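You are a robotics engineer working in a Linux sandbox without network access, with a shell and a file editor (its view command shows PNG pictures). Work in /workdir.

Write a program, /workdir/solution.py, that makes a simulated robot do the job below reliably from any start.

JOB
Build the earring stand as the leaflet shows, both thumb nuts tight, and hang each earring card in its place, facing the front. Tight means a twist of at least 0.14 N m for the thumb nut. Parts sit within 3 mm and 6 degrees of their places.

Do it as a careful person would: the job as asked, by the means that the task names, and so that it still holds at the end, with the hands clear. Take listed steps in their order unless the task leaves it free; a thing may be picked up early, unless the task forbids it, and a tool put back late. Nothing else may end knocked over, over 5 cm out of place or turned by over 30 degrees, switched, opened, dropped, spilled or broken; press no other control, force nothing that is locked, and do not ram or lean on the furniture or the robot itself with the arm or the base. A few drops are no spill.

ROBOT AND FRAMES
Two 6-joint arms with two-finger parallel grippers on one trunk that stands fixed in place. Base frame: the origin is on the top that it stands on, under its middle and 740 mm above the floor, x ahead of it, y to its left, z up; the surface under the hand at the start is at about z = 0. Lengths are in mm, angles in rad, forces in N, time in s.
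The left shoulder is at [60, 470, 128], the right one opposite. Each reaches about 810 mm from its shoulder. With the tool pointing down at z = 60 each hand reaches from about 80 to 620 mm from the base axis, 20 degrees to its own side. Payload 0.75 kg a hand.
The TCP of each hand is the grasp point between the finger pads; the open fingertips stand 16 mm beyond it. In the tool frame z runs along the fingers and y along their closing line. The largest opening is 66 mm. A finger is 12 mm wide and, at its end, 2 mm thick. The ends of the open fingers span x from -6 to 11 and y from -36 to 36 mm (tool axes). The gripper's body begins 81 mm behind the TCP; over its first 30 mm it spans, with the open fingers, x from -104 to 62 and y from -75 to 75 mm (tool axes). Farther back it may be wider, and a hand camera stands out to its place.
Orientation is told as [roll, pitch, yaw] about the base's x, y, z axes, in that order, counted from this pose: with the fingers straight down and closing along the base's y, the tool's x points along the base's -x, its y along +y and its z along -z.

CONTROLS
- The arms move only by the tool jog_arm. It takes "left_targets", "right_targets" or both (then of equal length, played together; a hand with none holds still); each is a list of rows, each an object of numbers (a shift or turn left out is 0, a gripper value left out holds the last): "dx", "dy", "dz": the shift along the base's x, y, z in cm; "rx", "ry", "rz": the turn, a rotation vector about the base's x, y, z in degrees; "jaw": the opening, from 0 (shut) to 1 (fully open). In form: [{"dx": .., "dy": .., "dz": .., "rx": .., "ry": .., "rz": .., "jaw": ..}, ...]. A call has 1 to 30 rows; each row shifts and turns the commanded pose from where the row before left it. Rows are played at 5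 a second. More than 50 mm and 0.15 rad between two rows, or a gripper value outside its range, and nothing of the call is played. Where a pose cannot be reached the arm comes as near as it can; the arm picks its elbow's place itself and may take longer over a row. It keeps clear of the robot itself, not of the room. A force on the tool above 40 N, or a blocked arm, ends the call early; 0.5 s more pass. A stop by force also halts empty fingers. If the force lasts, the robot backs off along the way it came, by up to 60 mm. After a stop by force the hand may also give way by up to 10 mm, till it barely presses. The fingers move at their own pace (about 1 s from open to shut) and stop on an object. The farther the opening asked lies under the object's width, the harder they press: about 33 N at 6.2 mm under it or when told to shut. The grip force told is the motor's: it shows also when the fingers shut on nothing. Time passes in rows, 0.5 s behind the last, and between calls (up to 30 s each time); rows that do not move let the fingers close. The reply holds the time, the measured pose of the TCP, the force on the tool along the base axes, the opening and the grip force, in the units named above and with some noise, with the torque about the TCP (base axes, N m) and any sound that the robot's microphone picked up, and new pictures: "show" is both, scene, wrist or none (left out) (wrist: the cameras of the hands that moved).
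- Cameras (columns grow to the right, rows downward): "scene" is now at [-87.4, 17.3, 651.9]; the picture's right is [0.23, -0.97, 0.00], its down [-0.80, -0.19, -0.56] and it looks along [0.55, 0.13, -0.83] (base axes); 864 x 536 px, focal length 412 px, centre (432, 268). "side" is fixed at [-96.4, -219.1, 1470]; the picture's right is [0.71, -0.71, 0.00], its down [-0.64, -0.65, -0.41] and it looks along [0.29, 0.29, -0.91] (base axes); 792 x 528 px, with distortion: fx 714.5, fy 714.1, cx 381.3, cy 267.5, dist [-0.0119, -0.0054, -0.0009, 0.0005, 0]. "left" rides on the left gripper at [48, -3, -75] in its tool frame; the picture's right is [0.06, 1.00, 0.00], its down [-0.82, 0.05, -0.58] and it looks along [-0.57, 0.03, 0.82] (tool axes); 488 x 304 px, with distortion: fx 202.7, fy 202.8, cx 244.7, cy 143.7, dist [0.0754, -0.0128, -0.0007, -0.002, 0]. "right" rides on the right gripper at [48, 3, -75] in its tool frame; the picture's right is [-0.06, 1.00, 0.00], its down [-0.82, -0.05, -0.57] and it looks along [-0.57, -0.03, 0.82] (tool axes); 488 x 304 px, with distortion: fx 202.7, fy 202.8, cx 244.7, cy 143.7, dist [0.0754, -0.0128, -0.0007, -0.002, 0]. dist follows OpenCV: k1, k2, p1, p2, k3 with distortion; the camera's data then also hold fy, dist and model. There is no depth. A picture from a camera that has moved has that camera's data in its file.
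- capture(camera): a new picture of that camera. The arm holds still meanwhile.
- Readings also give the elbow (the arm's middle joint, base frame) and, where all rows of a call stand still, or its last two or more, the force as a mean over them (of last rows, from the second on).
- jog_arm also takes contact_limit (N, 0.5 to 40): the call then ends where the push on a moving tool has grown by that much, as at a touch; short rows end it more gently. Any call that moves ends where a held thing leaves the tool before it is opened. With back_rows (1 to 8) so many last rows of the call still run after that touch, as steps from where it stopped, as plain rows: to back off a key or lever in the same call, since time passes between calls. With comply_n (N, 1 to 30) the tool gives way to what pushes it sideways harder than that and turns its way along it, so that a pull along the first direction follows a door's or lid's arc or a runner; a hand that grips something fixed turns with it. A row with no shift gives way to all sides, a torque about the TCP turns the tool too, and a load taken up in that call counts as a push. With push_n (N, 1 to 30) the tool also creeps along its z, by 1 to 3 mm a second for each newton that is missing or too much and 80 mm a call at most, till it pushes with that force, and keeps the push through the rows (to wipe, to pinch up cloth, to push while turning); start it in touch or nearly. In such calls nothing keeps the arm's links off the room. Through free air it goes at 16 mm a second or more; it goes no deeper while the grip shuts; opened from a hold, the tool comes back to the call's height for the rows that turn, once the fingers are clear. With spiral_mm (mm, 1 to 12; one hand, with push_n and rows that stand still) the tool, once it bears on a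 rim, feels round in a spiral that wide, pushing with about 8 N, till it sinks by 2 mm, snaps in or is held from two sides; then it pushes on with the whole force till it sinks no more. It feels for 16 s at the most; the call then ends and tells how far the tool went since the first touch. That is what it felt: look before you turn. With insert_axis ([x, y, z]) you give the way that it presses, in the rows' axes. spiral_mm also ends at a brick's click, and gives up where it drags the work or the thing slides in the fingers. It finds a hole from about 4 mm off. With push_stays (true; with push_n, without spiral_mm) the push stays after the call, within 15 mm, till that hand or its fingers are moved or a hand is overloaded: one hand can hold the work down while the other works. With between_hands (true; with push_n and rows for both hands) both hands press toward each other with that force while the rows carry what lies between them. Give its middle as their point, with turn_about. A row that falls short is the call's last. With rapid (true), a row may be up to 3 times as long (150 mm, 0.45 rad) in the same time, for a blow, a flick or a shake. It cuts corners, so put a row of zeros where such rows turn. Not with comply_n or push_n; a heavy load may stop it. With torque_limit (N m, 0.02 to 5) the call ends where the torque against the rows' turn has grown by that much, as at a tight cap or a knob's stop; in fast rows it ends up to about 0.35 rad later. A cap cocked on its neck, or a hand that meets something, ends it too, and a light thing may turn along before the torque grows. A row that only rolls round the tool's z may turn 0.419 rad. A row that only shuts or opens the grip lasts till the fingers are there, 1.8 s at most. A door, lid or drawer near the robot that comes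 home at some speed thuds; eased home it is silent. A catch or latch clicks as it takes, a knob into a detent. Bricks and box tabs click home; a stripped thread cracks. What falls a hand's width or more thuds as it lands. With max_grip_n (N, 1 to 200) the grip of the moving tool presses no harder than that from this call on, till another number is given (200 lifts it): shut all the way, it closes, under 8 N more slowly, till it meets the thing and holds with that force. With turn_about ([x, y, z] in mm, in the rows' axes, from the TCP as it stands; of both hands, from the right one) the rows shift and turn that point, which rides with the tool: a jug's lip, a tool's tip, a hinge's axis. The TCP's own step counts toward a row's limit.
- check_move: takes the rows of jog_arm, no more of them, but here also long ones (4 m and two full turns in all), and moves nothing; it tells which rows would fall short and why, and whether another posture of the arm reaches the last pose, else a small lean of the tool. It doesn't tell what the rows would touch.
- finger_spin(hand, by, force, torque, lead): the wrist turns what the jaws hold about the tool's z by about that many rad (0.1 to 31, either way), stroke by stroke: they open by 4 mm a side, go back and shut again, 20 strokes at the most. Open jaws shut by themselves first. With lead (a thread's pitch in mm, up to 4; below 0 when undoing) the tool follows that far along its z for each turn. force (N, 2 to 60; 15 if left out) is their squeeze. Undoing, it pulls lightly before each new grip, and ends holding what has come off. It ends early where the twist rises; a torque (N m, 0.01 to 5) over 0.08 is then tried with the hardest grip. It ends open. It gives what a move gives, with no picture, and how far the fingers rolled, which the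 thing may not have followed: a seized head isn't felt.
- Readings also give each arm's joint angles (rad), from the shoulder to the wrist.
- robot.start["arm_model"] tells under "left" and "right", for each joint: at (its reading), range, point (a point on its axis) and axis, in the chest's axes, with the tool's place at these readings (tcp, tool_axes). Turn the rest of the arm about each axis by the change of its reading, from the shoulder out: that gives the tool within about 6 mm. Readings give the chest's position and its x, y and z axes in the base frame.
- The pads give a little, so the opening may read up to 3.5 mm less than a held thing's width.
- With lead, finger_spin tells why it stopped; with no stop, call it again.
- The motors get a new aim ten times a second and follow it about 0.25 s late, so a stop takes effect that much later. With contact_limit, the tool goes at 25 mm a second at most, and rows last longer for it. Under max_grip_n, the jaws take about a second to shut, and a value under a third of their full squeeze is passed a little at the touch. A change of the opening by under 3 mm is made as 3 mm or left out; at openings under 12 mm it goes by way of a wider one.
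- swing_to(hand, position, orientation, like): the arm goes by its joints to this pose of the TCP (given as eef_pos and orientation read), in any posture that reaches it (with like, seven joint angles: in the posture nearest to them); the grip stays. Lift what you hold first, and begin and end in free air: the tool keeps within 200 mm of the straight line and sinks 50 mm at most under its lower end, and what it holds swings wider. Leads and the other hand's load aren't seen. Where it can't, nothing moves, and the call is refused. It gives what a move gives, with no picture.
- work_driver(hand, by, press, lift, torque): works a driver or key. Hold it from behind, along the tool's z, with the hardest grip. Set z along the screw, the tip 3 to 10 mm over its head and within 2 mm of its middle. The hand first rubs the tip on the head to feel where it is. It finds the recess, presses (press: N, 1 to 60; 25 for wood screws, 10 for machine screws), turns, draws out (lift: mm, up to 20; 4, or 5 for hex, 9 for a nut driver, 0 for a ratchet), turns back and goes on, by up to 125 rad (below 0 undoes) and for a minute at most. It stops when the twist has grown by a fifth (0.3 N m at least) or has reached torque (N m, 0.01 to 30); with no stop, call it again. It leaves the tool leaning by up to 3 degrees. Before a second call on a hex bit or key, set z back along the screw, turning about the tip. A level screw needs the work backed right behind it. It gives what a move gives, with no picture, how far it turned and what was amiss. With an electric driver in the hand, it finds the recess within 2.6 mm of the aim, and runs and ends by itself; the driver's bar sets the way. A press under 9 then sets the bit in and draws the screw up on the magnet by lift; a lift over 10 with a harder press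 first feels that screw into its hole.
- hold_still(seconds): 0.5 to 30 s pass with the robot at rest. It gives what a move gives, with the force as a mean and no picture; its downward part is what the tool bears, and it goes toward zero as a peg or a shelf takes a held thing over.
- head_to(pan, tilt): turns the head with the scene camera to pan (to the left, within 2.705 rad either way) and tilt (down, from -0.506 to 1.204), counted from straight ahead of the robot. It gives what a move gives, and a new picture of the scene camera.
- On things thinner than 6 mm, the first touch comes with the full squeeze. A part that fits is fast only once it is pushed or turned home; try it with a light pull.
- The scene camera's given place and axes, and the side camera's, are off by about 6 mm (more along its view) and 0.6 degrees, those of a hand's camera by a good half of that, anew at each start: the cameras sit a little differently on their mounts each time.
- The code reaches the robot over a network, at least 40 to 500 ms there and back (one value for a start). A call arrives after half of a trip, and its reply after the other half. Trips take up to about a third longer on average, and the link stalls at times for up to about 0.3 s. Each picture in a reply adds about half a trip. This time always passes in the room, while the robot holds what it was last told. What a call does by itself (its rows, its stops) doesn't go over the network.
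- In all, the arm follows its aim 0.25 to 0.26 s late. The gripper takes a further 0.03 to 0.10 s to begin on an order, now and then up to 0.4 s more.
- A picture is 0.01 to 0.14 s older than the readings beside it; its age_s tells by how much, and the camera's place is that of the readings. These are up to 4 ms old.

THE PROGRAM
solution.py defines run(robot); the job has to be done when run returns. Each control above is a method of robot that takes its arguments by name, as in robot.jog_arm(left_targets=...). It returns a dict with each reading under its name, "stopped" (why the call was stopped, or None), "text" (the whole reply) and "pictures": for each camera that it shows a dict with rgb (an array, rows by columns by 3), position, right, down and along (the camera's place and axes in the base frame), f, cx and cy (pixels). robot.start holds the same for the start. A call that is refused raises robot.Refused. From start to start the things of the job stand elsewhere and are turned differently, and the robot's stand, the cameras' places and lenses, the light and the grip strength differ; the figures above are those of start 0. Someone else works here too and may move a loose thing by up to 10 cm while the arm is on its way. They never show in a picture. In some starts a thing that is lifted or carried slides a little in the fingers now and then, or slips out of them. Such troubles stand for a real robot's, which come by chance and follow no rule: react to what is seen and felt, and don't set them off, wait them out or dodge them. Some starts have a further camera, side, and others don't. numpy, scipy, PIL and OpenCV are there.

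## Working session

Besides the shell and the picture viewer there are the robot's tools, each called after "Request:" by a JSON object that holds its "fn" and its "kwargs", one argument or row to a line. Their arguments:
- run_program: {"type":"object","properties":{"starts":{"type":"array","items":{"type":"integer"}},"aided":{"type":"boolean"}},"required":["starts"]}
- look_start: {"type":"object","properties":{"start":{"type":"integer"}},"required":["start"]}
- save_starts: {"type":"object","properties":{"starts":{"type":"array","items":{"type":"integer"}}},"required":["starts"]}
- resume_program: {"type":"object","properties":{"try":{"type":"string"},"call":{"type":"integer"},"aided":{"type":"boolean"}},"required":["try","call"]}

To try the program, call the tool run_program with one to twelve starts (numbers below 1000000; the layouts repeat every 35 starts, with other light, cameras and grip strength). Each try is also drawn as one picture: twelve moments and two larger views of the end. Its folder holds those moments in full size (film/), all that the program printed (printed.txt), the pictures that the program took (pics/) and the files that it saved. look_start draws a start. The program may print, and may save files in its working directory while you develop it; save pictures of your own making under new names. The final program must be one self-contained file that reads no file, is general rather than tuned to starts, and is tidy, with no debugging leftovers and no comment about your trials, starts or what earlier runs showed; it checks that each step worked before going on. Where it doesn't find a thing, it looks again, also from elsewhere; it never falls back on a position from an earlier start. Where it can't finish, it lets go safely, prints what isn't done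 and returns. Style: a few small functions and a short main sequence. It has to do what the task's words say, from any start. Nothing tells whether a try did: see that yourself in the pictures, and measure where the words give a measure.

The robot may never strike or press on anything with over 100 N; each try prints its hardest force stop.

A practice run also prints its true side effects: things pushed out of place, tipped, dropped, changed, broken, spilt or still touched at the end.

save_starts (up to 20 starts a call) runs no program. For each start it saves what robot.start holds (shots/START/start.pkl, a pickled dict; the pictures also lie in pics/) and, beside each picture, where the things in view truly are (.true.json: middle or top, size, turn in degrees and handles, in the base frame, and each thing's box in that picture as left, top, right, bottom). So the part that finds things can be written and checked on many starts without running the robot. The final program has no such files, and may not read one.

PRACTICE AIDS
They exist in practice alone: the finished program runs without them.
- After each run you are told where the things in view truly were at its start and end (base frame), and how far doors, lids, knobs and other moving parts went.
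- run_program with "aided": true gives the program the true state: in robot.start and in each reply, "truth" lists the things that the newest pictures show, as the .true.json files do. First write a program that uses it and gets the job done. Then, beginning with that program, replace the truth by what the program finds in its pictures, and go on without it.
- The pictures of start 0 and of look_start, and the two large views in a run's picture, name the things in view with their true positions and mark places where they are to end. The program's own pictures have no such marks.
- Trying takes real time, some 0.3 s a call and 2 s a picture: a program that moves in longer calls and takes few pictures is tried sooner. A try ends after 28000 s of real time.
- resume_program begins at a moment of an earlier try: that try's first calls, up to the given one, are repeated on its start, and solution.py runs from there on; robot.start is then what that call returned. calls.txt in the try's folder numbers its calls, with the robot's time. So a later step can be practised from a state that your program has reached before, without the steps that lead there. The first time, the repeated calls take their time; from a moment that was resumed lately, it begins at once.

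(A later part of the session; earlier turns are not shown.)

```bash
cd /workdir && cat src/l_cards.py src/m_search.py src/p_main.py
```

```text
# ---------------------------------------------------------------- the cards

CARD_ROWS = [("pink", "black", "pink"), ("teal", "cream", "teal"), ("black", "cream", "black")]  # lowest rail first


def card_seat(column, row):
    y, z = NOTCHES[row]
    return pose((52 * (column - 1), y, TOP + z + 6))


def ends_match(view, shape, m, others):
    """How well a shape's two ends, which tell its place along its x axis, show at this pose (0 to 1)."""
    points, normal, contrast = view.edge_points(shape, m, view.draw([(shape, m), *others]), 2.)
    if len(points) < 8:
        return 0.
    strength, where = view.edge_strength(view.pixels(place(m, points)), normal, contrast, 3)
    weights = unit(view.slopes(m, points, normal)[:, :3])[:, 0] ** 2 * [points[:, 0] < 0, points[:, 0] > 0]
    return np.mean(weights @ (strength * np.exp(-0.6 * where ** 2)).max(1) / np.maximum(weights.sum(1), 3))


def locate_card(cell, card, cov, reach, least=0.92, guesses=()):
    """Finds a card in the last picture, up to reach to either side of where it is thought to be, or of a guess."""
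    view, frame = cell.picture(), cell.world.seen(card.frame)
    others, found = cell.bodies([part for part in cell.parts if part is not card]), [(least, None)]
    for guess, x in product((card.at, *guesses), range(-reach, reach + 1, 3)):
        fit = Fit(view, card.shape, frame @ guess @ pose((x, 0, 0)), cov, others)
        found.append((fit.share + ends_match(view, card.shape, fit.pose, others) - abs(x) / 150, fit.pose))
    best = max(found, key=lambda item: item[0])[1]
    if best is not None:
        card.at = inv(frame) @ best
    return best is not None


def card_grip(cell, card):
    """The easiest way to hold a card by its hook, both where it is and at its place."""
    relief, ways = cell.relief([part for part in cell.parts if part.name in CARDS]), []
    for yaw in (0, 180):
        for pitch in (0, -4, 4, -8, 8, -12, 12, -16, 16):
            grip = hand_at((0, 0, -4), yaw, pitch)
            mark = (cell.awkwardness(raised(cell.where(card) @ grip, 5), 26, relief)
                    + cell.awkwardness(cell.world.where("stand") @ card.seat @ grip, 14, relief))
            ways.append((mark + abs(pitch) / 4, grip))
    return min(ways, key=lambda way: way[0])[1]


def take_card(cell, card, grip):
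    """Takes an upright card by its hook."""
    cell.travel(raised(cell.where(card) @ grip, 22), jaw=15 if card.frame == "stand" else 26)
    cell.track(card.frame)
    doubt = moved(spread((3, 0.3, 0.4), (4, 0.3, 0.3)), pose((0, -3, 0 if card.frame == "stand" else -44)))
    if not locate_card(cell, card, doubt, 18):
        raise Trouble(f"the {card.name} card is not where it was")
    target = upright(cell.where(card)) @ grip
    cell.settle(raised(target, 10), 1.5)
    cell.settle(target, 1.2)
    cell.seize(card, 7.1, 0.75)
    card.at = inv(grip)
    cell.rock_free(cell.world.where() @ inv(TIP), (0, 0, 3))


def hang_card(cell, card):
    """Brings the card's back up to the rail, then lowers its hook over it; under the sign, the hand leans forward."""
    lean = 8 if card.seat[1, 3] > 40 else 0

    def at(height, back):
        target = card.seat @ pose((0, back - lean / 5, height), (lean, 0, 0))
        return cell.carrying(card, cell.world.where("stand") @ target)

    cell.travel(at(22, -15))
    for _ in range(4):
        cell.track("stand")
        locate_card(cell, card, spread((1.5, 0.4, 1.2), (0.7, 2, 0.7)), 9, 0.75)
        cell.settle(at(15, -3), 1.2)
        cell.go(at(13, 0.5), at(1, 0.5), speed=4, pressing=True)
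        if cell.within(card, "stand")[2, 3] < card.seat[2, 3] + 6:
            break
        cell.go(at(15, 0), at(22, -15))
    else:
        raise Trouble(f"the {card.name} card does not go onto its rail")
    cell.release(card, 13, "stand", card.seat)
    cell.go(cell.world.where() @ pose((0, 0, -24)), speed=8)


def set_card_back(cell, card, depth):
    """Pushes a card's hook back against the rail with shut fingers; else its weight tips the rail forward."""
    def at(back, up=0):
        return cell.world.where("stand") @ card.seat @ pose((0, back - 7, up - 3)) @ hand

    ways = [pose(rpy=(8, 0, 0)) @ hand_at((0, 0, 0), yaw, pitch) for yaw in (0, 180) for pitch in (0, -8, 8)]
    relief = cell.relief([part for part in cell.parts if part.name in CARDS])
    in_front = cell.world.where("stand") @ card.seat @ pose((0, -10, 0))
    hand = min(ways, key=lambda way: cell.awkwardness(in_front @ way, 0, relief))
    cell.travel(at(-7, 25), jaw=0)
    cell.track("stand")
    cell.settle(at(-6), 1.5)
    cell.go(at(depth), speed=3, pressing=True)
    cell.go(at(-7), at(-9, 25), speed=8)


def card_is_hung(cell, card, aside=2):
    """Whether the last picture shows the card in its place, be the rail upright or tipped forward."""
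    tipped = card.seat @ pose((0, -2.4, 0), (7, 0, 0))
    seen = locate_card(cell, card, spread((2.5, 0.7, 1), (4, 0.5, 0.5)), 15, guesses=[tipped])
    return seen and (abs((inv(card.seat) @ card.at)[:3, 3]) < (aside, 4, 2.5)).all()


def stray_cards(cell, cards):
    """The cards of a row that are out of place, also at a second and closer look."""
    inspect(cell, place(cards[1].seat, (0, 0, -15)))
    amiss = []
    for card in [card for card in cards if not card_is_hung(cell, card)]:
        inspect(cell, place(card.seat, (0, 0, -15)), 145)
        if not card_is_hung(cell, card):
            amiss.append(card)
    return amiss
# ---------------------------------------------------------------- finding a part that has fallen

TINTS = np.array([[1, 1, 1], [-1, 1, 0], [0, -1, 1]]).T / (1.2, 0.07, 0.07)  # log colour to brightness and two tints
HALF_TURNS = [np.diag([*signs, 1.]) for signs in ((1, 1, 1), (1, -1, -1), (-1, 1, -1), (-1, -1, 1))]


def directed_edges(level):
    """For eight directions, how sharply an image steps at each pixel; soft grain and shade count for little."""
    y, x = np.mgrid[-6:7, -6:7]
    maps = []
    for turn in np.arange(8) * np.pi / 8:
        across, along = x * np.cos(turn) + y * np.sin(turn), y * np.cos(turn) - x * np.sin(turn)
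        kernels = [across * np.exp(-0.5 * (across / width) ** 2 - along ** 2 / 10) for width in (0.8, 1.7)]
        sharp, soft = (cv2.filter2D(level.astype(np.float32), -1, k / (k * across).sum()) for k in kernels)
        maps.append(np.sqrt(np.maximum((sharp * (sharp - soft)).mean(2), 0)))
    return np.array(maps)


class Sight:
    """A picture as evidence for a missing part: its colour, and edges that the known bodies do not explain."""

    def __init__(self, view, bodies, colour):
        self.view, self.bodies, self.to_view = view, bodies, inv(view.pose).astype(np.float32)
        face, body, planes, colours = view.draw(bodies)
        self.near = (planes[face] * view.rays(np.indices(view.size).T)).sum(-1).astype(np.float32)
        hidden = np.array([shape.faces[0][2] in (MASK, PAPER) for shape, _ in bodies] + [False])[body[face]]
        free = cv2.erode((view.valid & ~hidden).astype(np.uint8), np.ones((9, 9))) > 0
        seen, expected = np.log(view.light), colours[face]
        found = directed_edges(seen)
        faint = 0.006 + 2 * np.median(found.max(0)[free])
        found = found ** 2 / (found ** 2 + faint ** 2) * (found / (found.max(0) + 1e-6)) ** 3
        drawn = directed_edges(np.random.default_rng(0).random((len(planes), 6))[face])
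        drawn = (drawn > 0.03) & (drawn > 0.5 * drawn.max(0))
        new = [free & (cv2.dilate(edges.astype(np.uint8), np.ones((3, 3))) == 0) for edges in drawn]
        seen = seen - np.median((seen - expected)[free], 0)
        misfit = [norm((seen - c) @ TINTS, axis=-1) for c in (expected, np.log(np.array(colour) * 0.85 + 18))]
        tint = (np.minimum(cv2.erode(misfit[0], np.ones((3, 3))), 3.5) - np.minimum(misfit[1], 4)) / 3
        inside = (0.6 * np.clip(tint, -0.5, 1) - 0.3 * (found.max(0) - 0.15)) * free
        self.maps = {}
        for blur in (4, 2, 1):
            maps = [cv2.dilate(edges * ok, np.ones((blur // 2 * 2 + 1,) * 2)) for edges, ok in zip(found, new)]
            maps = [m - (cv2.blur(m, (25, 25)) + 0.08) * ok for m, ok in zip(maps, new)]
            self.maps[blur] = np.array([cv2.GaussianBlur(m, (0, 0), blur * 0.6) for m in [*maps, inside]], np.float32)

    def evidence(self, points, directions, blur):
        """How well points (x, y, z along the last axis but one) go with edges in these directions, or with a face."""
        x, y, z = np.moveaxis(self.to_view[:3, :3] @ points + self.to_view[:3, 3:], -2, 0)
        dx, dy, dz = np.moveaxis(self.to_view[:3, :3] @ directions, -2, 0)
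        near = 1 / np.maximum(z, NEAR)
        x, y = x * near, y * near
        kind = np.rint(np.arctan2(dx - x * dz, y * dz - dy) * np.float32(8 / np.pi)).astype(np.int32) & 7
        u, v = (np.clip(a * np.float32(f) + np.float32(c + 0.5), 0, n - 1).astype(np.int32)
                for a, f, c, n in zip((x, y), self.view.focal, self.view.centre, self.view.size))
        return self.maps[blur][np.where(directions.any(-2), kind, 8), v, u] * (self.near[v, u] < near * 1.02)


class Probes:
    """Points on a shape's sharp edges, with their directions and the faces beside them, and points within its faces."""

    def __init__(self, shape, count):
        e = np.array([edge for edge in shape.edges if edge[2] @ edge[3] < 0.87])
        lengths = np.cumsum(norm(e[:, 1] - e[:, 0], axis=1))
        at = np.interp((np.arange(count) + 0.5) / count * lengths[-1], np.r_[0, lengths], np.arange(len(e) + 1))
        e = e[at.astype(int)]
        points = e[:, 0] + (at % 1)[:, None] * (e[:, 1] - e[:, 0])
        inner = points.mean(0) + (points[::3] - points.mean(0)) * np.resize([0.85, 0.6, 0.75, 0.4], (len(e[::3]), 1))
        self.points, self.directions, *self.normals = (
            np.r_[a, b].T.astype(np.float32) for a, b in
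            ((points, inner), (unit(e[:, 1] - e[:, 0]), 0 * inner), (e[:, 2], 0 * inner + 1), (e[:, 3], 0 * inner - 1)))

    def facing(self, eyes):
        return np.any([eyes @ n > (n * self.points).sum(0) for n in self.normals], 0)

    def marks(self, poses, sights, blur):
        turns, shifts = poses[:, :3, :3], poses[:, :3, 3:]
        points, directions = turns @ self.points + shifts, turns @ self.directions
        return sum(sight.evidence(points, directions, blur)
                   * self.facing(((sight.view.pose[:3, 3:] - shifts) * turns).sum(1).astype(np.float32))
                   for sight in sights).mean(1)


def many(turns, shifts):
    poses = np.tile(np.eye(4, dtype=np.float32), (len(shifts), 1, 1))
    poses[:, :3, :3], poses[:, :3, 3] = turns.as_matrix(), shifts
    return poses


def random_turns(size, count, rng):
    """Ways in which a thing of this size may lie, lean or stand; lying is the most likely."""
    faces = Rotation.from_euler("xy", [(0, 90), (90, 0), (0, 0), (0, -90), (-90, 0), (180, 0)], degrees=True)
    lying = faces[rng.choice(6, count, p=np.tile(size ** -0.7, 2) / 2 / (size ** -0.7).sum())]
    tilts = rng.normal(size=(count, 3)) * rng.choice([0.03, 0.15, 0.45], (count, 1))
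    return Rotation.from_rotvec(tilts) * Rotation.from_euler("z", rng.uniform(0, 2 * np.pi, (count, 1))) * lying


def rough_poses(sights, probes, turns, centre, reach, step=4):
    """For each turn, the best place on a grid round the centre."""
    rim, span = int(norm(probes.points, axis=0).max() / step) + 2, 2 * reach // step
    size, corner = (2 * rim + 14, span + 2 * rim, span + 2 * rim), np.r_[centre[:2] - reach - rim * step, 0]
    grid = (np.indices(size).reshape(3, -1)[::-1] * step + corner[:, None]).astype(np.float32)
    kinds = np.array([pose(rpy=(0, up, turn))[:3, 0] for up, count in ((0, 8), (40, 4), (-40, 4), (90, 1))
                      for turn in np.arange(count) * 180 / count] + [np.zeros(3)], np.float32)
    volumes = np.array([(200 / len(sights) * sum(sight.evidence(grid, kind[:, None], 4) for sight in sights))
                        .astype(np.int16).reshape(size) for kind in kinds])
    shifts = []
    for turn in turns.as_matrix():
        cells = np.rint(turn @ probes.points / step).astype(int)
        kind = np.where(probes.directions.any(0), abs(kinds @ turn @ probes.directions).argmax(0), -1)
        offset, total = np.array([rim, rim, -cells[2].min()]), np.zeros((14, span, span), np.int16)
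        for k, x, y, z in np.c_[kind, cells.T + offset][probes.facing(turn[2] * 300)]:
            total += volumes[k, z:z + 14, y:y + span, x:x + span]
        shifts.append(corner + step * (np.unravel_index(total.argmax(), total.shape)[::-1] + offset))
    return many(turns, shifts)


def likely_poses(shape, sights, reliefs, centre, reach, count=4000):
    """The poses of a shape that go best with the sights and rest on something."""
    rng, middle, size = np.random.default_rng(len(sights)), pose(shape.middle), np.ptp(shape.points, axis=0)
    few, more = (Probes(shape.at(inv(middle)), number) for number in (60, 180))
    levers = np.hypot(np.roll(size, 1), np.roll(size, 2)) / 2

    def marks(poses, probes, blur):
        points = np.moveaxis(poses[:, :3, :3] @ few.points + poses[:, :3, 3:], 1, 2)
        amiss = np.maximum(reliefs[0].lift(points) - 14, 0) + np.maximum(-reliefs[1].lift(points, 4) - 3, 0)
        batches = np.array_split(poses, len(poses) // 500 + 1)
        return np.concatenate([probes.marks(batch, sights, blur) for batch in batches]) - amiss / 50

    poses = rough_poses(sights, few, random_turns(size, count, rng), centre, reach)
    poses = poses[np.argsort(-marks(poses, few, 4))]
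    for keep, probes, blur, rounds in ((300, few, 4, 3), (100, few, 2, 6), (8, more, 2, 5), (12, more, 1, 14)):
        coarse = np.c_[poses[:, :3, 3] / 12, poses[:, :3, :2].reshape(-1, 6) * 2]
        poses = poses[np.sort(np.unique(np.rint(coarse), axis=0, return_index=True)[1])[:keep]]
        if keep == 8:
            poses = (poses[:, None] @ np.float32(HALF_TURNS)).reshape(-1, 4, 4)
        for _ in range(rounds):
            steps = rng.normal(size=(len(poses), 50, 6)) * rng.choice([0.3, 1, 2.5], (len(poses), 50, 1)) * blur
            steps = (steps * rng.choice([0, 1], steps.shape) * (np.arange(50) > 0)[:, None]).reshape(-1, 6)
            changes = many(Rotation.from_rotvec(steps[:, 3:] / levers), steps[:, :3] * (size / 100 + 0.6))
            tries = np.repeat(poses, 50, 0) @ changes
            found = marks(tries, probes, blur).reshape(-1, 50)
            poses = tries[np.arange(len(poses)) * 50 + found.argmax(1)]
        poses = poses[np.argsort(-found.max(1))]
    return list(poses[:10] @ inv(middle))


def sights_of(cell, part, point, distance, count):
    """Looks at a point from as many sides as the hand can get to, from farther off where it lacks room."""
    relief, tools, sights = cell.relief(), [], []
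    for azimuth in np.arange(count) * 360 / count + distance:
        for farther in (0, 50, 100):
            ways = [looking_at(point, distance + farther, azimuth + aside, up, 24)
                    for up in (58, 68) for aside in (0, -20, 20)]
            marks = np.array([cell.awkwardness(way, 66, relief) for way in ways]) + (0, 1, 1, 2, 3, 3)
            if marks.min() < 20:
                tools.append(ways[marks.argmin()])
                break
    for tool in sorted(tools, key=lambda tool: cell.leaning(tool)[1][5]):
        with suppress(Trouble):
            cell.travel(tool, jaw=66)
        cell.look(*World.FLAT)
        others = cell.bodies([other for other in cell.parts if other is not part])
        sights.append(Sight(cell.picture(), others, part.shape.faces[0][2]))
    return sights


def refined(shape, m, sights):
    """Fits a shape to the sights one after the other; tells how well its edges and colours match, and its pose."""
    cov, scores, weights = spread(3, 4), [0], [10]
    for sight in sights:
        fit = Fit(sight.view, shape, inv(sight.view.pose) @ m, cov, sight.bodies)
        if fit.share > 0.35:
            m, cov = sight.view.pose @ fit.pose, fit.cov + spread(1.2, 0.7)
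        scores.append(fit.share + likeness(sight.view, shape, fit.pose, sight.bodies))
        weights.append(fit.count)
    return np.average(scores, weights=weights), m


def look_closely(cell, part, sights):
    """Finds a part's exact pose from near by, also if it lies the other way round; tells how well it fits."""
    middle, size = pose(part.shape.middle), norm(np.ptp(part.shape.points, axis=0))
    near = sights_of(cell, part, cell.middle(part), 150 + size / 3, 5)
    guesses = [cell.where(part) @ middle @ turn @ inv(middle) for turn in HALF_TURNS]
    if sights:
        guesses += likely_poses(part.shape, sights + near, supports(cell, part), cell.middle(part), 24, 12000)
    score, m = max((refined(part.shape, m, near) for m in guesses), key=lambda item: item[0])
    cell.world.put("stray", m, 2, 2)
    part.frame, part.at = "stray", np.eye(4)
    sights += near
    return score


def supports(cell, part):
    """The reliefs that a part cannot lie under, and that it may rest on."""
    loose = [other for other in cell.parts if other.name not in ("base", "rack", "tray")]
    return [cell.relief(loose), cell.relief([part])]


def search(cell, part):
    """Finds a part that is not where it should be: round where it was lost, then round the other things."""
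    sights, home, best = [], cell.where(part), (0.75, None)
    for centre in (part.sought_at, part.sought_at, *[cell.world.where(frame)[:3, 3] for frame in World.FLAT]):
        part.frame, part.at = "table", home
        sights += sights_of(cell, part, np.r_[centre[:2], 20], 300 + len(sights), 6)
        guesses = [home, *likely_poses(part.shape, sights, supports(cell, part), centre, 180)]
        part.at = max((refined(part.shape, m, sights) for m in guesses), key=lambda item: item[0])[1]
        best = max(best, (look_closely(cell, part, sights), cell.where(part)), key=lambda item: item[0])
        if best[0] > 0.9:
            break
    if best[1] is None:
        raise Trouble(f"the {part.name} is not to be found")
    cell.world.put("stray", best[1], 2, 2)
    part.sought_at = None
# ---------------------------------------------------------------- the job

def fit_side(cell, side, x):
    bring_upright(cell, side)
    if side.frame != "tool":
        take_side(cell, side)
        park_vise(cell)
    seat_side(cell, side, x)


def fit_nut(cell, nut, x):
    if nut.frame != "stand":
        bring_upright(cell, nut)
        if nut.frame != "tool":
            take_nut(cell, nut)
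        start_nut(cell, nut, x)
    if not tighten_nut(cell, nut, x):
        print("Not done: a thumb nut slips in the fingers before it is tight")


def fit_bar(cell, bar):
    for _ in range(4):
        bring_upright(cell, bar)
        if bar.frame != "tool":
            bar.at, grip, bar.seat = bar_grip(cell, bar)
            take_bar(cell, bar, grip)
            park_vise(cell)
        seat_bar(cell, bar)
        if bar_is_seated(cell, bar):
            return
    raise Trouble(f"the {bar.name} does not sit in both notches")


def fit_card(cell, card):
    for _ in range(5):
        bring_upright(cell, card)
        if card.frame != "tool":
            take_card(cell, card, card_grip(cell, card))
            park_vise(cell)
        hang_card(cell, card)
        cell.track("stand")
        if card_is_hung(cell, card, 1.7):
            return
    raise Trouble(f"the {card.name} card does not hang in its place")


def straighten_row(cell, cards, depth=4):
    for card in cards:
        set_card_back(cell, card, depth)


def check_row(cell, cards):
    """Sees to it that a row of cards hangs in place and straight."""
    for depth in (5.5, 7, 7, 7):
        amiss, leans = stray_cards(cell, cards), [tilt(card.at) for card in cards]
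        if not amiss and np.median(leans) < 3.5 and max(leans) < 5.5:
            return
        for card in amiss:
            attempt(cell, fit_card, card)
        straighten_row(cell, cards, depth)
    print("Not done: a row of cards may not hang straight")


def check_sign(cell, sign):
    """Sees to it that the sign is upright and down in its notches."""
    if sign.frame != "stand" or sign.sought_at is not None:
        fit_bar(cell, sign)
    for _ in range(5):
        erect = sign_is_upright(cell, sign)
        if not erect:
            straighten_sign(cell, sign)
        if not bar_is_seated(cell, sign):
            fit_bar(cell, sign)
        elif erect:
            return
    print("Not done: the sign may not stand upright")


def regroup(cell, part, again):
    """After a trouble: looks round, and notes whether the part has to be sought or to be gripped anew."""
    here = cell.world.where()[:3, 3]
    if part and part.frame == "tool" and cell.arm.width < 0.5:
        part.frame, part.at = part.taken_from
        back = cell.middle(part) - here
        part.sought_at = here + unit(back) * min(norm(back), 110)
    cell.go(cell.world.where() @ pose((0, 0, -25)))
    cell.right.grip(0 if cell.right.width < 10 else cell.right.width)
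    if 0.5 < cell.right.width < 10:
        look_closely(cell, part, [])
        return
    cell.look()
    if not cell.held() or vise_is_out(cell) or cell.observe("stand", 1.5) < 0.45:
        cell.travel(pose(MIDAIR) @ DOWN)
        park_vise(cell)
        look_round(cell)
    if not part or part.sought_at is not None or (part.name, part.frame) == ("nut", "stand"):
        return
    if part.frame != "tool" and (again or part.frame not in World.FLAT):
        part.sought_at = cell.middle(part)
    elif again and not part.askew:
        part.askew = True
        if part.name != "nut":
            find_vise(cell, passing(part, inv(part.at), cell.arm.width)[2])


class Failure(Exception):
    """A step has been tried as often as is of use."""


def attempt(cell, step, *arguments):
    """Does a step; after a trouble, takes stock and tries again."""
    part = arguments[0] if arguments and isinstance(arguments[0], Part) else None
    for k in range(6):
        try:
            if k:
                regroup(cell, part, k > 1)
            return step(cell, *arguments)
        except (Trouble, cell.robot.Refused) as trouble:
            reason = trouble
            print("Trouble:", trouble)
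    raise Failure(reason)


def let_go(cell):
    """Puts down what the hands hold and takes them out of the way."""
    for part in cell.held():
        set_down(cell, part)
    cell.travel(pose(ASIDE) @ DOWN, jaw=66)
    if 0.5 < cell.right.width < 10:
        cell.right.swing(pose((220, -20, 230)) @ DOWN, None)
        cell.right.send([row(np.r_[0, 0, -10, 0, 0, 0])] * 20, contact_limit=4)
        cell.right.grip(66)
        clear_view(cell.right, PARKED)
    park_vise(cell)


def steps(cell):
    """The job in the leaflet's order: what each step is called, its function and its arguments."""
    sides, sign, cards = (SIDE_X, -SIDE_X), cell.named("sign")[0], {colour: cell.named(colour) for colour in CARDS}
    bars = cell.named("rail") + [sign]
    rows = {k: [cards[colour].pop(0) for colour in CARD_ROWS[k]] for k in (2, 1, 0)}
    job = [*[("a side", fit_side, side, x) for side, x in zip(cell.named("side"), sides)],
           *[("a thumb nut", fit_nut, nut, x) for nut, x in zip(cell.named("nut"), sides)],
           *[("a " + bar.name, fit_bar, bar) for bar in bars], ("fetching the tray", fetch_tray)]
    for bar, (y, z) in zip(bars, NOTCHES):
        bar.seat = pose((0, y, TOP + z - 14))
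    for k, hung in rows.items():
        for column, card in enumerate(hung):
            card.seat = card_seat(column, k)
            job.append((f"a {card.name} card", fit_card, card))
        job += [("straightening a row", straighten_row, hung), ("checking a row", check_row, hung)]
        job += [("checking the sign", check_sign, sign)] * (k == 2)
    job += [("putting the tray back", return_tray), *[("checking a row", check_row, rows[k]) for k in (2, 1)]]
    return job + [("checking the sign", check_sign, sign), ("clearing the hands", let_go)]


def run(robot):
    cell, job = Cell(robot), [("the whole job",)]
    try:
        survey(cell)
        job = steps(cell)
        while job:
            attempt(cell, *job[0][1:])
            job.pop(0)
    except (Trouble, Failure, robot.Refused) as reason:
        print(f"Not done: {', '.join(step[0] for step in job)} ({reason})")
        with suppress(Trouble, robot.Refused):
            let_go(cell)
```

```bash
cd /workdir && cat devcell.py sol.sh devrun.py judge.py
```

```text
"development harness: logging, overlays, checkpoints"
import sys; sys.path.insert(0,'/workdir')
import dev,copy
from dev import *
from devrun import Rec
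from exlib import aim
P=lambda t:pose(t['centre'][:2]+[0],(0,0,t['yaw']))
def log(*a):
    with open('log.txt','a') as f: print(*a,file=f)
def d6(m): v=to_vec(m);return np.r_[v[:3],np.degrees(v[3:])]
_look,_observe,_locate,_follow,_grip=Cell.look,Cell.observe,Cell.locate,Arm.follow,Arm.grip
def snap(c):
    W=c.world
    pickle.dump((c.robot.n,W.where('camera'),W.where(),c.arm.width,[(p.name,p.frame,c.where(p)) for p in c.parts]),open('states.pkl','ab'))
def look(c,*frames):
    out=_look(c,*frames);snap(c);return out
def observe(c,frame,*a,**k):
    W=c.world;g=inv(W.where())@W.where(frame);r=_observe(c,frame,*a,**k);e=difference(inv(g),inv(W.where(frame))@W.where())
    log(c.robot.n,'  observe',frame,'%.2f'%r,-e[:3].round(1),-np.degrees(e[3:]).round(1));return r
def locate(c,part,*a,**k):
    g=part.at;r=_locate(c,part,*a,**k);log(c.robot.n,'  locate',part.name,part.frame,r,'%.2f/%d'%(dev.LAST.share,dev.LAST.count),d6(inv(g)@part.at).round(1));snap(c);return r
def follow(a,path,*b,**k):
    _follow(a,path,*b,**k)
    if len(path):
        e=difference(a.chain(a.q)[0],a.chain(path[-1])[0])
        log(a.robot.n,a.hand[0],'t%.0f'%a.reply['time'],'rows',len(path),a.chain(a.q)[0][:3,3].round(),'err',e[:3].round(1),np.degrees(e[3:]).round(1),'F',a.reply[a.hand+'_force'],'w',a.width,a.reply['stopped'] or '')
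_send=Arm.send
def send(a,rows,**k):
    r=_send(a,rows,**k);t=[l for l in a.reply['text'].split('\n') if 'heard' in l]
    if t or not r or (rows and all(x.get('dx',0)==0 for x in rows) and sum(x.get('rz',0) for x in rows)<-1): log(a.robot.n,'send t%.0f'%a.reply['time'],'j6 %.0f twist %.2f'%(np.degrees(a.q[5]),a.twist()),a.width,(a.reply['stopped'] or '')[:75],*t)
    return r
Arm.send=send
def grip(a,*b,**k):
    _grip(a,*b,**k);log(a.robot.n,'grip',b,a.width,a.reply[a.hand+'_finger_force'])
_fit=Fit.__init__
def fit(f,*a,**k): _fit(f,*a,**k);dev.LAST=f
Fit.__init__=fit
Cell.look,Cell.observe,Cell.locate,Arm.follow,Arm.grip=look,observe,locate,follow,grip
def checkpoint(c,tag,quiet=False):
    rb=c.robot;n=rb.n;c.robot=c.arm.robot=None;v,c.view=c.view,None
    if hasattr(c,'right'): c.right.robot=None
    pickle.dump((n,c),open('cp_%s.pkl'%tag,'wb'));c.robot=c.arm.robot=rb;c.view=v
    if hasattr(c,'right'): c.right.robot=rb
    if not quiet: print('checkpoint',tag,n)
def restore(robot,d,tag):
    n,c=pickle.load(open('/workdir/runs/%s/cp_%s.pkl'%(d,tag),'rb'));rb=Rec(robot,n);c.robot=c.arm.robot=rb
    W=c.world
    if len(W.x)==35:
        k=np.r_[:26,26,27,31,32,33,37,38,39,43];x,cov=np.zeros(56),np.zeros((56,56));W.origins={}
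        for j,f in enumerate(W.FLAT):
            v=W.x[26+3*j:29+3*j];W.origins[f]=from_vec([v[0],v[1],0,0,0,v[2]]);T=np.eye(35);T[26+3*j:28+3*j,26+3*j:28+3*j]=W.origins[f][:2,:2].T;W.cov=T@W.cov@T.T
        x[:26]=W.x[:26];cov[np.ix_(k,k)]=W.cov;W.x,W.cov=x,cov
    if not hasattr(c,'right'):
        rb.start={**pickle.load(open('/workdir/runs/%s/rec.pkl'%d,'rb'))[2],**rb.start};c.right=Arm(rb,'right')
        c.world.put('vise',VISE,0,0);c.add('vise',WRIST,'vise');note_vise(c)
        for p in c.parts: p.taken_from=p.sought_at=None
    if hasattr(c,'right'): c.right.robot=rb
    for p in c.parts: p.askew=getattr(p,'askew',False);p.firm=getattr(p,'firm',p.name not in CARDS and (p.name,p.frame)!=('sign','stand'))
    return c
TRAY_ORDER=(('black','cream','teal'),('cream','pink','black'),('black','teal','pink'))
slot=lambda i,j:pose((56*i,56*j,6),(-1.3,0,0))@pose((0,3.15,48.4))
def aided_cell(robot):
    rb=Rec(robot);c=Cell(rb);c.right=Arm(rb,'right');T=rb.start['truth']
    by=lambda n:[t for t in T if t['name']==n]
    c.world.put('stand',P(by('earring stand base')[0]),3,1)
    c.world.put('rack',P(min(by('stepped side'),key=lambda t:t['centre'][1])),3,1)
    cards=by('earring card');c.world.put('tray',pose([*np.mean([t['centre'][:2] for t in cards],0),0],(0,0,cards[0]['yaw']))@pose((0,-3,0)),3,1)
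    c.add('base',BASE,'stand');c.add('rack',RACK,'rack');c.add('tray',TRAY,'tray')
    for x in (0,-40): c.add('side',SIDE,'rack',pose((x,-2,16)))
    for x in (114,88,62): c.add('rail',RAIL,'rack',pose((x,-8,22),(0,0,90)))
    c.add('sign',SIGN,'rack',pose((36,-8,22),(0,0,90)))
    for j,r in enumerate(TRAY_ORDER):
        for i,k in enumerate(r): c.add(k,CARDS[k],'tray',slot(i-1,j-1))
    return c
def right_to(c,m,**k):
    a=c.right;a.follow(a.paced([a.posture(m)],35),**k)
def show(c,t,d,az,el):
    try: right_to(c,aim(t,d,az,el,18),show='wrist')
    except Trouble: log('unreachable show')
def calib(c):
    S=c.world.where('stand')
    c.travel(aim(S[:3,3],260,0,75,15));c.look('tool','stand','rack','tray')
    c.travel(aim(S[:3,3],230,60,70,15),jaw=35);c.look('tool','stand','rack')
    c.travel(aim(S[:3,3],240,-80,70,15),jaw=66);c.look('stand','tray')
def watch(rb):
    "logs true jumps of things between pictures (aided runs)"
    put=rb.put;last={}
    def put2(name,kw,r):
        put(name,kw,r)
        for t in r.get('truth') or []:
            if t['name']=='earring stand base':
                p=np.r_[t['centre'][:2],t['yaw']]
                if 'p' in last and norm(p-last['p'])>3: log(rb.n,'TRUE base moved',(p-last['p']).round())
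                last['p']=p
    rb.put=put2;return rb
NAMES={'side':'stepped side','rail':'card rail','sign':'stall sign',**{k:'earring card' for k in CARDS}}
def dump(c,part,far,near,found):
    T=[t for t in c.robot.last.get('truth') or [] if t['name']==NAMES.get(part.name)];m=c.where(part);p=c.middle(part)
    V=lambda S:[(cv2.imencode('.png',s.view.rgb)[1],s.view.valid,s.view.focal,s.view.centre,s.view.pose) for s in S]
    pickle.dump(dict(name=part.name,far=V(far),near=V(near),centre=part.sought_at,m=m,found=found,truth=T,tool=inv(c.world.where('camera'))@c.world.where(),parts=[(q.name,q.frame,c.where(q)) for q in c.parts if q is not part],right=c.right.width),open('search_%d.pkl'%c.robot.n,'wb'))
    t=min(T,key=lambda t:norm(p-t['centre'])) if T else None
    log(c.robot.n,'NEAR',part.name,len(near),[round(float(s),2) for s,_ in found],p.round(),'tilt %.0f'%tilt(m),'TRUE',t and ((p-t['centre']).round(),t['tilt']))
FOUND=[];_refined,_closely,_pick,_put=dev.refined,dev.look_closely,dev.pick_up,World.put
def refined(*a): r=_refined(*a);FOUND.append(r);return r
def look_closely(c,part,sights):
    n=len(sights);log(c.robot.n,'FAR',[round(float(s),2) for s,_ in FOUND]);FOUND.clear()
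    r=_closely(c,part,sights);dump(c,part,sights[:n],sights[n:],list(FOUND));FOUND.clear();return r
def pick_up(c,part,hold,width):
    log(c.robot.n,'HOLD',width,d6(hold@inv(TIP))[:3].round(),round(tilt(c.where(part)@hold@DOWN)),round(picking_mark(c,part,hold,width,c.relief([part]))),part.name!='nut' and passing(part,hold,width)[::2]);return _pick(c,part,hold,width)
def put(W,name,m,mm,deg):
    if name in W.FLAT and name in W.origins and mm==8: log(W.arm.robot.n,'MOVED',name,d6(inv(W.where(name))@m).round())
    return _put(W,name,m,mm,deg)
dev.refined,dev.look_closely,dev.pick_up,World.put=refined,look_closely,pick_up,put
def main(robot,start=None,until=99,TRIES=5,ks=None,before=None):
    import traceback
    out=[]
    def say(*a):
        log(c.robot.n,*a)
        if a[0].startswith('Not done'): out.append(a[0])
        if a[0]=='Trouble:': out.append('%d:%s'%(k,str(a[1]).replace('a move was cut short: stopped in row','')[:44]))
    dev.print=say;dev.d6=d6;dev.TRIES=TRIES;k=0
    c=None
    try:
        if start:
            c=restore(robot,*start);watch(c.robot);k=start[1]
        else: c=Cell(watch(Rec(robot)));survey(c)
        S=steps(c)
        for k in ks or range(k,min(until,len(S))):
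            log(c.robot.n,'STEP',k,S[k][1].__name__);checkpoint(c,k,quiet=True)
            if before: before(c,k)
            attempt(c,*S[k][1:])
        out.append('DONE')
    except (Trouble,Failure) as e: out.append('FAILED %d@%d'%(k,c.robot.n))
    except Exception as e: log(traceback.format_exc());out.append('CRASH %d %r'%(k,e))
    try:
        import judge
        out.append(judge.judge(c.robot.capture(camera='scene').get('truth') or []))
    except Exception as e: out.append(repr(e))
    print(out)
#!/bin/bash
# sol.sh "args of main" [module]
cat > /workdir/solution.py <<X
import sys; sys.path.insert(0,'/workdir')
from ${2:-devcell} import main
def run(robot): main(robot$1)
X
import pickle,sys,os,traceback
class Rec:
    "records every reply (without pixels) for offline replay"
    def __init__(s,rb,n=0):
        s.rb=rb;s.Refused=rb.Refused;s.start=rb.start;s.f=open('rec.pkl','wb');s.n=n;s.put('start',{},{**rb.start,'n0':n})
    def put(s,name,kw,r):
        import cv2
        s.last=r;r=dict(r);r['pictures']={c:{**p,'rgb':cv2.imencode('.png',p['rgb'])[1]} for c,p in r.get('pictures',{}).items()}
        pickle.dump((name,kw,r),s.f);s.f.flush()
    def __getattr__(s,name):
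        def call(**kw):
            r=getattr(s.rb,name)(**kw);s.n+=1;s.put(name,kw,r);return r
        return call
def load(d):
    import cv2
    out=[];f=open(d+'/rec.pkl','rb')
    while True:
        try: n,kw,r=pickle.load(f)
        except EOFError: return out
        for p in r['pictures'].values(): p['rgb']=cv2.imdecode(p['rgb'],1)
        r['call']=n;r['kw']=kw;out.append(r)
"deviation of every part from its seat, from a truth list"
from dev import *
def judge(T):
    by=lambda n:[t for t in T if t['name']==n]
    if not by('earring stand base'): return 'no base'
    b=by('earring stand base')[0];S=inv(pose(b['centre'][:2]+[0],(0,0,b['yaw'])))
    seats={'stepped side':[(x,2,84) for x in (-85,85)],'card rail':[(0,y,z+12) for y,z in NOTCHES[:3]],'stall sign':[(0,78,171)],
           'earring card':[(52*k,y-.5,z-1) for y,z in NOTCHES[:3] for k in (-1,0,1)]}
    out=[]
    for n,P in seats.items():
        L=by(n)
        if not L: out.append(n[-4:]+' none');continue
        C=place(S,[t['centre'] for t in L]);e=[];ti=[]
        for p in P:
            k=norm(C-p,axis=1).argmin();e.append(C[k]-p);ti.append(L[k]['tilt'])
        e=np.array(e);out.append('%s %.1f/%d'%(n[-4:],norm(e,axis=1).max(),max(ti)))
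    return ' '.join(out)
if __name__=='__main__':
    from devrun import load
    for d in sorted(glob.glob('runs/%s_*'%sys.argv[1])):
        L=load(d);print(d[5:],judge(max([r['truth'] for r in L[-12:] if r.get('truth')][::-1],key=len)))
```

```bash
cd /workdir && cat src/f_cell.py src/i_nuts.py
```

```text
# ---------------------------------------------------------------- the hand among the parts

class Part:
    """A thing with its pose in a frame: the stand, the rack, the tray, the table or the tool.
    Only the firm ones, which can neither slide nor lean, serve to find that frame."""

    def __init__(self, name, shape, frame, at=np.eye(4)):
        self.name, self.shape, self.frame, self.at, self.firm = name, shape, frame, at, name not in CARDS
        self.seat, self.taken_from, self.sought_at, self.askew = None, None, None, False


class Relief:
    """The height of (shape, pose) pairs as seen from above, on a grid."""

    CORNER, STEP, SIZE = np.array([-100, -400]), 2, np.array([430, 630])

    def __init__(self, bodies):
        height = np.zeros(self.SIZE, np.float32)
        for shape, m in bodies:
            for corners, normal, _ in shape.faces:
                corners, n = place(m, corners), m[:3, :3] @ normal
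                grid = (corners[:, :2] - self.CORNER) / self.STEP
                (i0, j0), (i1, j1) = np.clip([grid.min(0), grid.max(0) + 2], 0, self.SIZE).astype(int)
                if n[2] > 0.03 and i1 > i0 and j1 > j0:
                    inside = np.zeros((i1 - i0, j1 - j0), np.uint8)
                    cv2.fillPoly(inside, [np.rint((grid - (i0, j0))[:, ::-1] * 16).astype(np.int32)], 1, shift=4)
                    i, j = np.ogrid[i0:i1, j0:j1]
                    z = corners[0, 2] - ((i - grid[0, 0]) * n[0] + (j - grid[0, 1]) * n[1]) * self.STEP / n[2]
                    np.maximum(height[i, j], np.minimum(z, corners[:, 2].max()) * inside, out=height[i0:i1, j0:j1])
        self.maps = {0: height}

    def under(self, points, margin=0):
        """The greatest height within the margin of each point."""
        if margin not in self.maps:
            disc = cv2.getStructuringElement(cv2.MORPH_ELLIPSE, (margin // self.STEP * 2 + 1,) * 2)
            self.maps[margin] = cv2.dilate(self.maps[0], disc)
        grid = np.clip(np.rint((points[..., :2] - self.CORNER) / self.STEP), 0, self.SIZE - 1).astype(int)
        return self.maps[margin][grid[..., 0], grid[..., 1]]

    def lift(self, points, margin=0):
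        """How far the points must rise to be above everything within the margin."""
        return (self.under(points, margin) - points[..., 2]).max(-1)


class Cell:
    """The left arm, which does the work, its camera, the right arm and all the parts."""

    def __init__(self, robot):
        self.robot, self.arm, self.right = robot, Arm(robot, "left"), Arm(robot, "right")
        self.world, self.parts, self.view, self.tray_trail = World(self.arm), [], None, []

    def add(self, *part):
        self.parts.append(Part(*part))
        return self.parts[-1]

    def named(self, name):
        return [part for part in self.parts if part.name == name]

    def where(self, part):
        return self.world.where(part.frame) @ part.at

    def middle(self, part):
        return place(self.where(part), part.shape.middle)

    def within(self, part, frame):
        return inv(self.world.where(frame)) @ self.where(part)

    def hand_over(self, part, frame):
        part.at, part.frame = self.within(part, frame), frame

    def bodies(self, parts):
        frames = {frame: self.world.seen(frame) for frame in {part.frame for part in parts}}
        return [(fingers(self.arm.width), self.world.seen("tool"))] + [(p.shape, frames[p.frame] @ p.at) for p in parts]

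    def look(self, *frames):
        """Takes a hand picture and refines the places of these frames."""
        self.view = View(self.robot.capture(camera="left")["pictures"]["left"])
        self.world.forget_play()
        for frame in frames:
            self.observe(frame)

    def picture(self):
        """The last hand picture, with the camera's place as it is now known."""
        self.view.pose = self.world.where("camera")
        return self.view

    def observe(self, frame, slack=0, least=0.45):
        """Refines a frame's place from the last picture, seeking also farther off; tells how well it was seen."""
        world, before, results = self.world, (self.world.x, self.world.cov), []
        if frame == "tool":
            return world.observe(self.picture(), frame, fingers(self.arm.width, RUBBER), [], least)
        firm = [part for part in self.parts if part.frame == frame and (part.firm or frame == "stray")]
        shape = sum((part.shape.at(part.at) for part in firm), Shape())
        others = self.bodies([part for part in self.parts if part not in firm])
        for mm, toll in ((slack, 0), (4, 0.03), (10, 0.06)):
            world.x, world.cov = (array.copy() for array in before)
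            world.loosen(frame, mm, mm * 0.4)
            share = world.observe(self.picture(), frame, shape, others, least + toll)
            results.append((share - toll, world.x, world.cov))
        share, world.x, world.cov = max(results, key=lambda result: result[0])
        return share

    def track(self, frame):
        """Takes a hand picture in which this frame has to be found."""
        self.look()
        if self.observe(frame, 1.5, 0.38) < 0.38:
            raise Trouble(f"the {frame} is not where it was")

    def seize(self, part, width, slack=1.5, force=200):
        """Shuts the fingers on a part that is this thick; if the right hand holds it, that lets go."""
        opened = self.arm.width
        self.arm.grip(0, force)
        if abs(self.arm.width - width) > slack:
            self.arm.grip(opened)
            raise Trouble(f"the {part.name} is not between the fingers")
        if self.right.width < 10:
            self.right.grip(40)
        part.taken_from, part.askew = (part.frame, part.at), False
        self.hand_over(part, "tool")

    def rock_free(self, pivot, turn):
        """Lifts the held part out of a slot in which it can bind, rocking it about a pivot."""
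        hand = inv(pivot) @ self.world.where()
        rocked = [raised(pivot @ pose(rpy=np.array(turn) * (-1) ** k) @ hand, 2 * k) for k in range(1, 9)]
        self.go(*rocked, speed=2, pressing=True)
        self.go(raised(pivot @ hand, 22), speed=6)

    def release(self, part, width, frame, at):
        self.arm.grip(width)
        part.frame, part.at = frame, at

    def locate(self, part, cov, least=0.45, guesses=()):
        """Refines a part's pose within its frame from the last picture; if it fits badly, further guesses are tried."""
        frame, others = self.world.seen(part.frame), self.bodies([p for p in self.parts if p is not part])
        best = Fit(self.picture(), part.shape, frame @ part.at, cov, others)
        for guess in guesses if best.share < 0.55 else ():
            fit = Fit(self.view, part.shape, frame @ guess, cov, others)
            best = fit if fit.share > max(best.share + 0.04, 0.48) else best
        if best.share >= least:
            part.at = inv(frame) @ best.pose
        return best.share >= least

    def locate_held(self, part, least=0.4, swivel=21):
        """A held part can slide and swivel between the pads."""
        slips = [inv(TIP) @ pose((0, 0, out), (0, turn, 0)) @ TIP @ part.at
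                 for turn in sorted(range(-swivel, swivel + 1, 7), key=abs) for out in (0, 5)[:1 + (abs(turn) < 25)]]
        return self.locate(part, moved(spread((2, 0.4, 2), (1, 2.5, 0.7)), inv(part.at) @ inv(TIP)), least, slips[1:])

    def straight(self, target, end):
        """Poses along the straight way from the arm's goal to a target with the joint angles end."""
        start, here = self.arm.goal, self.world.tool_at(self.arm.goal)[:3, 3]
        count = int(max(norm(target[:3, 3] - here) / 20, abs(end - start).max() / 0.2)) + 1
        poses = []
        for share in np.linspace(0, 1, count + 1):
            poses.append(self.world.tool_at(start + share * (end - start)))
            poses[-1][:3, 3] = here + share * (target[:3, 3] - here)
        return poses

    def leaning(self, tool):
        """The pose itself or, where it is out of reach, with the fingers leant outward; and its joint angles."""
        tips = tool @ inv(TIP)
        axis = unit(np.cross(tips[:3, 3] - self.arm.shoulder, (0, 0, 1)))
        for lean in np.radians(np.arange(0, 40, 3)):
            leant = from_vec(np.r_[0, 0, 0, axis * lean]) @ tips
            leant[:3, 3] = tips[:3, 3]
            try:
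                return leant @ TIP, self.world.joints(leant @ TIP)
            except Trouble:
                continue
        raise Trouble("a pose is out of the arm's reach")

    def play(self, poses, speed, **options):
        path = np.array([self.arm.goal] + [self.leaning(m)[1] for m in poses])
        path[:, 5] = np.clip(np.unwrap(path[:, 5]), *(self.arm.range[5] * 0.997))
        self.arm.follow(self.arm.paced(path[1:], speed), **options)

    def go(self, *targets, speed=15, **options):
        """Short straight moves through the targets."""
        poses = [self.world.tool_at(self.arm.goal)]
        for target in targets:
            start, step = poses[-1], to_vec(inv(poses[-1]) @ target)
            count = int(max(norm(step[:3]) / 20, norm(step[3:]) / 0.2)) + 1
            poses += [start @ from_vec(step * (k + 1) / count) for k in range(count)]
        self.play(poses[1:], speed, **options)

    def settle(self, target, mm):
        """Goes to the target, and again until the tool rests within about mm of it."""
        nudge = 0
        for leeway in (1, 1, 1.3, 1.6, 2):
            self.go(target, nudge=nudge)
            if norm(difference(target, self.world.where())[:3] * (1, 1, 0.6)) < mm * leeway:
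                return
            nudge = nudge + np.clip(0.4 * self.arm.missed, -0.003, 0.003)
        if self.world.where()[2, 3] > target[2, 3] + 8:
            raise Trouble("the hand is blocked")

    def relief(self, but=()):
        return Relief([(p.shape, self.where(p)) for p in self.parts if p.frame != "tool" and p not in but])

    def held(self):
        return [part for part in self.parts if part.frame == "tool"]

    def cleared(self, poses, width=0):
        """These poses, raised as far as the hand and its load need to be well above everything."""
        load = [place(part.at, part.shape.points) for part in self.held()]
        hand, relief = np.concatenate([hand_points(max(self.arm.width, width)), *load]), self.relief()
        return [raised(m, max(relief.lift(place(m, hand), 26) + 18, 0)) for m in poses]

    def travel(self, target, jaw=None, **options):
        """Goes to the target over everything that stands in the way: straight up, across, straight down."""
        poses = self.straight(*self.leaning(target))
        need = np.array(self.cleared(poses, jaw or 0))[:, 2, 3]
        need = np.maximum(need, np.maximum(np.r_[need[1:], 0], np.r_[0, need[:-1]]))
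        need = np.minimum(np.maximum.accumulate(need), np.maximum.accumulate(need[::-1])[::-1])
        up, down = ([raised(poses[k], z) for z in np.arange(0, need[k] - poses[k][2, 3], 25)] for k in (0, -1))
        across = [raised(m, z - m[2, 3]) for m, z in zip(poses, need)]
        self.play(up[1:] + across + down[::-1], 38, jaw=jaw, **options)

    def awkwardness(self, tool, width, relief):
        """A mark for a pose: the lean that it needs, a wrist near its limit and a lack of room count against it."""
        try:
            leant, q = self.leaning(tool)
        except Trouble:
            return 100
        cramped = sum(weight * (relief.lift(points, margin) + margin / 2 > 0)
                      for points in (place(leant, fingers(width).points), place(leant, PALM.points))
                      for margin, weight in ((0, 4), (2, 2), (4, 1), (8, 1), (12, 1), (18, 1)))
        strained = 12 * max(0.65 - q[2], 0) + 40 * max(abs(q[5]) - 2.8, 0) + abs(q[5]) / 9
        at_body = sum(max(room - norm(place(leant, PALM.points)[:, :2] - post, axis=1).min(), 0)
                      for post, room in (((0, 0), 45), (self.arm.shoulder[:2], 88)))
        return np.degrees(norm(difference(leant, tool)[3:])) + 3 * cramped + strained + at_body

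    def easiest(self, tools, width, marks=0, but=()):
        relief = self.relief(but)
        return tools[np.argmin(np.array([self.awkwardness(tool, width, relief) for tool in tools]) + marks)]

    def carrying(self, part, target):
        """The tool's pose that puts the held part at the target."""
        return target @ inv(part.at)


# ---------------------------------------------------------------- the thumb nuts

TIGHT, WRIST_FRICTION = 0.14, 0.045  # N m


def spot_nut(cell, nut, reach):
    """Finds a loose nut in the last picture, within reach of where it should lie."""
    expected, ground = nut.at, cell.relief([nut]).under(nut.at[:3, 3]).clip(0, 18)
    maps = edge_maps(cell.picture(), cell.bodies([part for part in cell.parts if part is not nut]))
    for nut.at in candidates(cell.view, maps, NUT, pose((*expected[:2, 3], ground)), reach, [0])[:2]:
        if cell.locate(nut, spread((1.5, 1.5, 0.5), 0.1), 0.2):
            return
    nut.at = expected
    raise Trouble("a nut is not where it was")


def take_nut(cell, nut):
    def grip():
        grips = [pose(nut.at[:3, 3], (0, 0, yaw)) @ hand_at((-2.5, 0, 5), 0, pitch)
                 for yaw in range(0, 360, 20) for pitch in (0, 8)]
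        return cell.easiest(grips, 40, [0, 4] * 18, [nut])

    nut.shape, nut.frame, nut.at = NUT, "table", upright(cell.where(nut))
    cell.travel(raised(grip(), 40), jaw=40)
    cell.look("tool", "stand", "tray")
    spot_nut(cell, nut, 30)
    target = inv(nut.at) @ grip()
    cell.travel(raised(nut.at @ target, 15))
    cell.look("tool")
    spot_nut(cell, nut, 8)
    cell.settle(nut.at @ target, 1.2)
    nut.at[:3, :3] = pose(rpy=(0, 0, np.degrees(turn_about_z(cell.world.where() @ DOWN))))[:3, :3]
    cell.seize(nut, 20.5)
    cell.go(raised(cell.world.where(), 25))


def stroke_ends(cell, x):
    """The hand's turns, in the stand's frame, between which it can turn a nut without touching the side."""
    middle = cell.leaning(cell.world.where("stand") @ hand_at((x, STUD_Y, 29), -90))[1][5]
    return np.degrees(np.clip(middle + np.radians([40, -40]), -3, 3) - middle) - 90


def start_nut(cell, nut, x):
    """Sets the held nut on its stud, pecking round where it stays on top, and gives it a first turn."""
    (first, last), held = stroke_ends(cell, x), nut.at

    def at(height, dx=0, dy=0, turn=first):
        target = pose((x, STUD_Y, height), (0, 0, turn)) @ pose((dx, dy, 0))
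        return cell.carrying(nut, cell.world.where("stand") @ target)

    for ring in (1.3, 1.8, 1.3):
        cell.travel(at(46, 12))
        cell.track("stand")
        nut.at = held
        cell.locate(nut, spread((1.5, 0.5, 1), 1))
        for aside in [(0, 0), *circle(0, 0, ring, 5)]:
            cell.settle(at(38, *aside), 1.2)
            cell.go(at(27, *aside), speed=4, pressing=True)
            if cell.within(nut, "stand")[2, 3] < 31.3:
                cell.go(at(27, *aside, last), pressing=True)
                cell.release(nut, 32, "stand", pose((x, STUD_Y, 28)))
                return
            cell.go(at(38, *aside))
    raise Trouble("a nut does not go onto its stud")


def centre_on_nut(cell, nut, x, turn, offset):
    """Brings the open fingers round a nut on its stud, the middle of the pads by offset beside its axis."""
    def at():
        return cell.world.where("stand") @ pose((x, STUD_Y, TOP + FOOT), (0, 0, turn)) @ hand_at((-offset, 0, 4))

    cell.arm.grip(32)
    cell.go(at())
    cell.track("stand")
    cell.locate(nut, spread((0.3, 0.3, 2), 0.1))
    cell.settle(at(), 1.3)
    cell.arm.send(cell.arm.relax())
    return cell.arm.goal[5]


def run_nut_down(cell, nut, x):
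    """Turns a nut stroke by stroke until it resists; tells the twists that the wrist has read on the way."""
    arm, (first, last), free = cell.arm, stroke_ends(cell, x), []
    while len(free) * (first - last) < 11 * 360:
        start = centre_on_nut(cell, nut, x, first, 2.5)
        for _ in range(8):
            arm.send([opening(32), *arm.roll(start, 22), {}, opening(0)])
            if not arm.send(arm.roll(start + np.radians(last - first), 12), torque_limit=0.1):
                return free
            free.append(arm.twist())
            if arm.width < 12:
                cell.hand_over(nut, "table")
                raise Trouble("a nut is not on its stud")
            if arm.width < 19.7:
                break
    raise Trouble("a nut does not take to its thread")


def wrench_nut(cell, nut, x):
    """Turns a seated nut on by small steps, until the pads slip over its facets; tells the highest twist read."""
    arm, start, twists = cell.arm, centre_on_nut(cell, nut, x, np.mean(stroke_ends(cell, x)) + 20, 0), [0, 0]
    arm.grip(0)
    for angle in start - np.radians(np.arange(4, 41, 3)):
        arm.send(arm.roll(angle, 2))
        twists.append(arm.twist() * (arm.width > 19.7))
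        if np.mean(twists[-2:]) > 0.32:
            break
    arm.grip(32)
    return np.convolve(twists, (0.5, 0.5)).max()


def tighten_nut(cell, nut, x):
    """Tells whether two strokes have reached the twist that is asked for, over and above the wrist's friction."""
    free, twists = [WRIST_FRICTION], [0, 0]
    while sorted(twists)[-2] < TIGHT and len(twists) < 12:
        if twists[-1] < TIGHT / 2:
            free += run_nut_down(cell, nut, x)
        twists.append(wrench_nut(cell, nut, x) - np.median(free))
    nut.at = pose((x, STUD_Y, TOP + FOOT))
    cell.go(raised(cell.world.where(), 20))
    return sorted(twists)[-2] >= TIGHT
```

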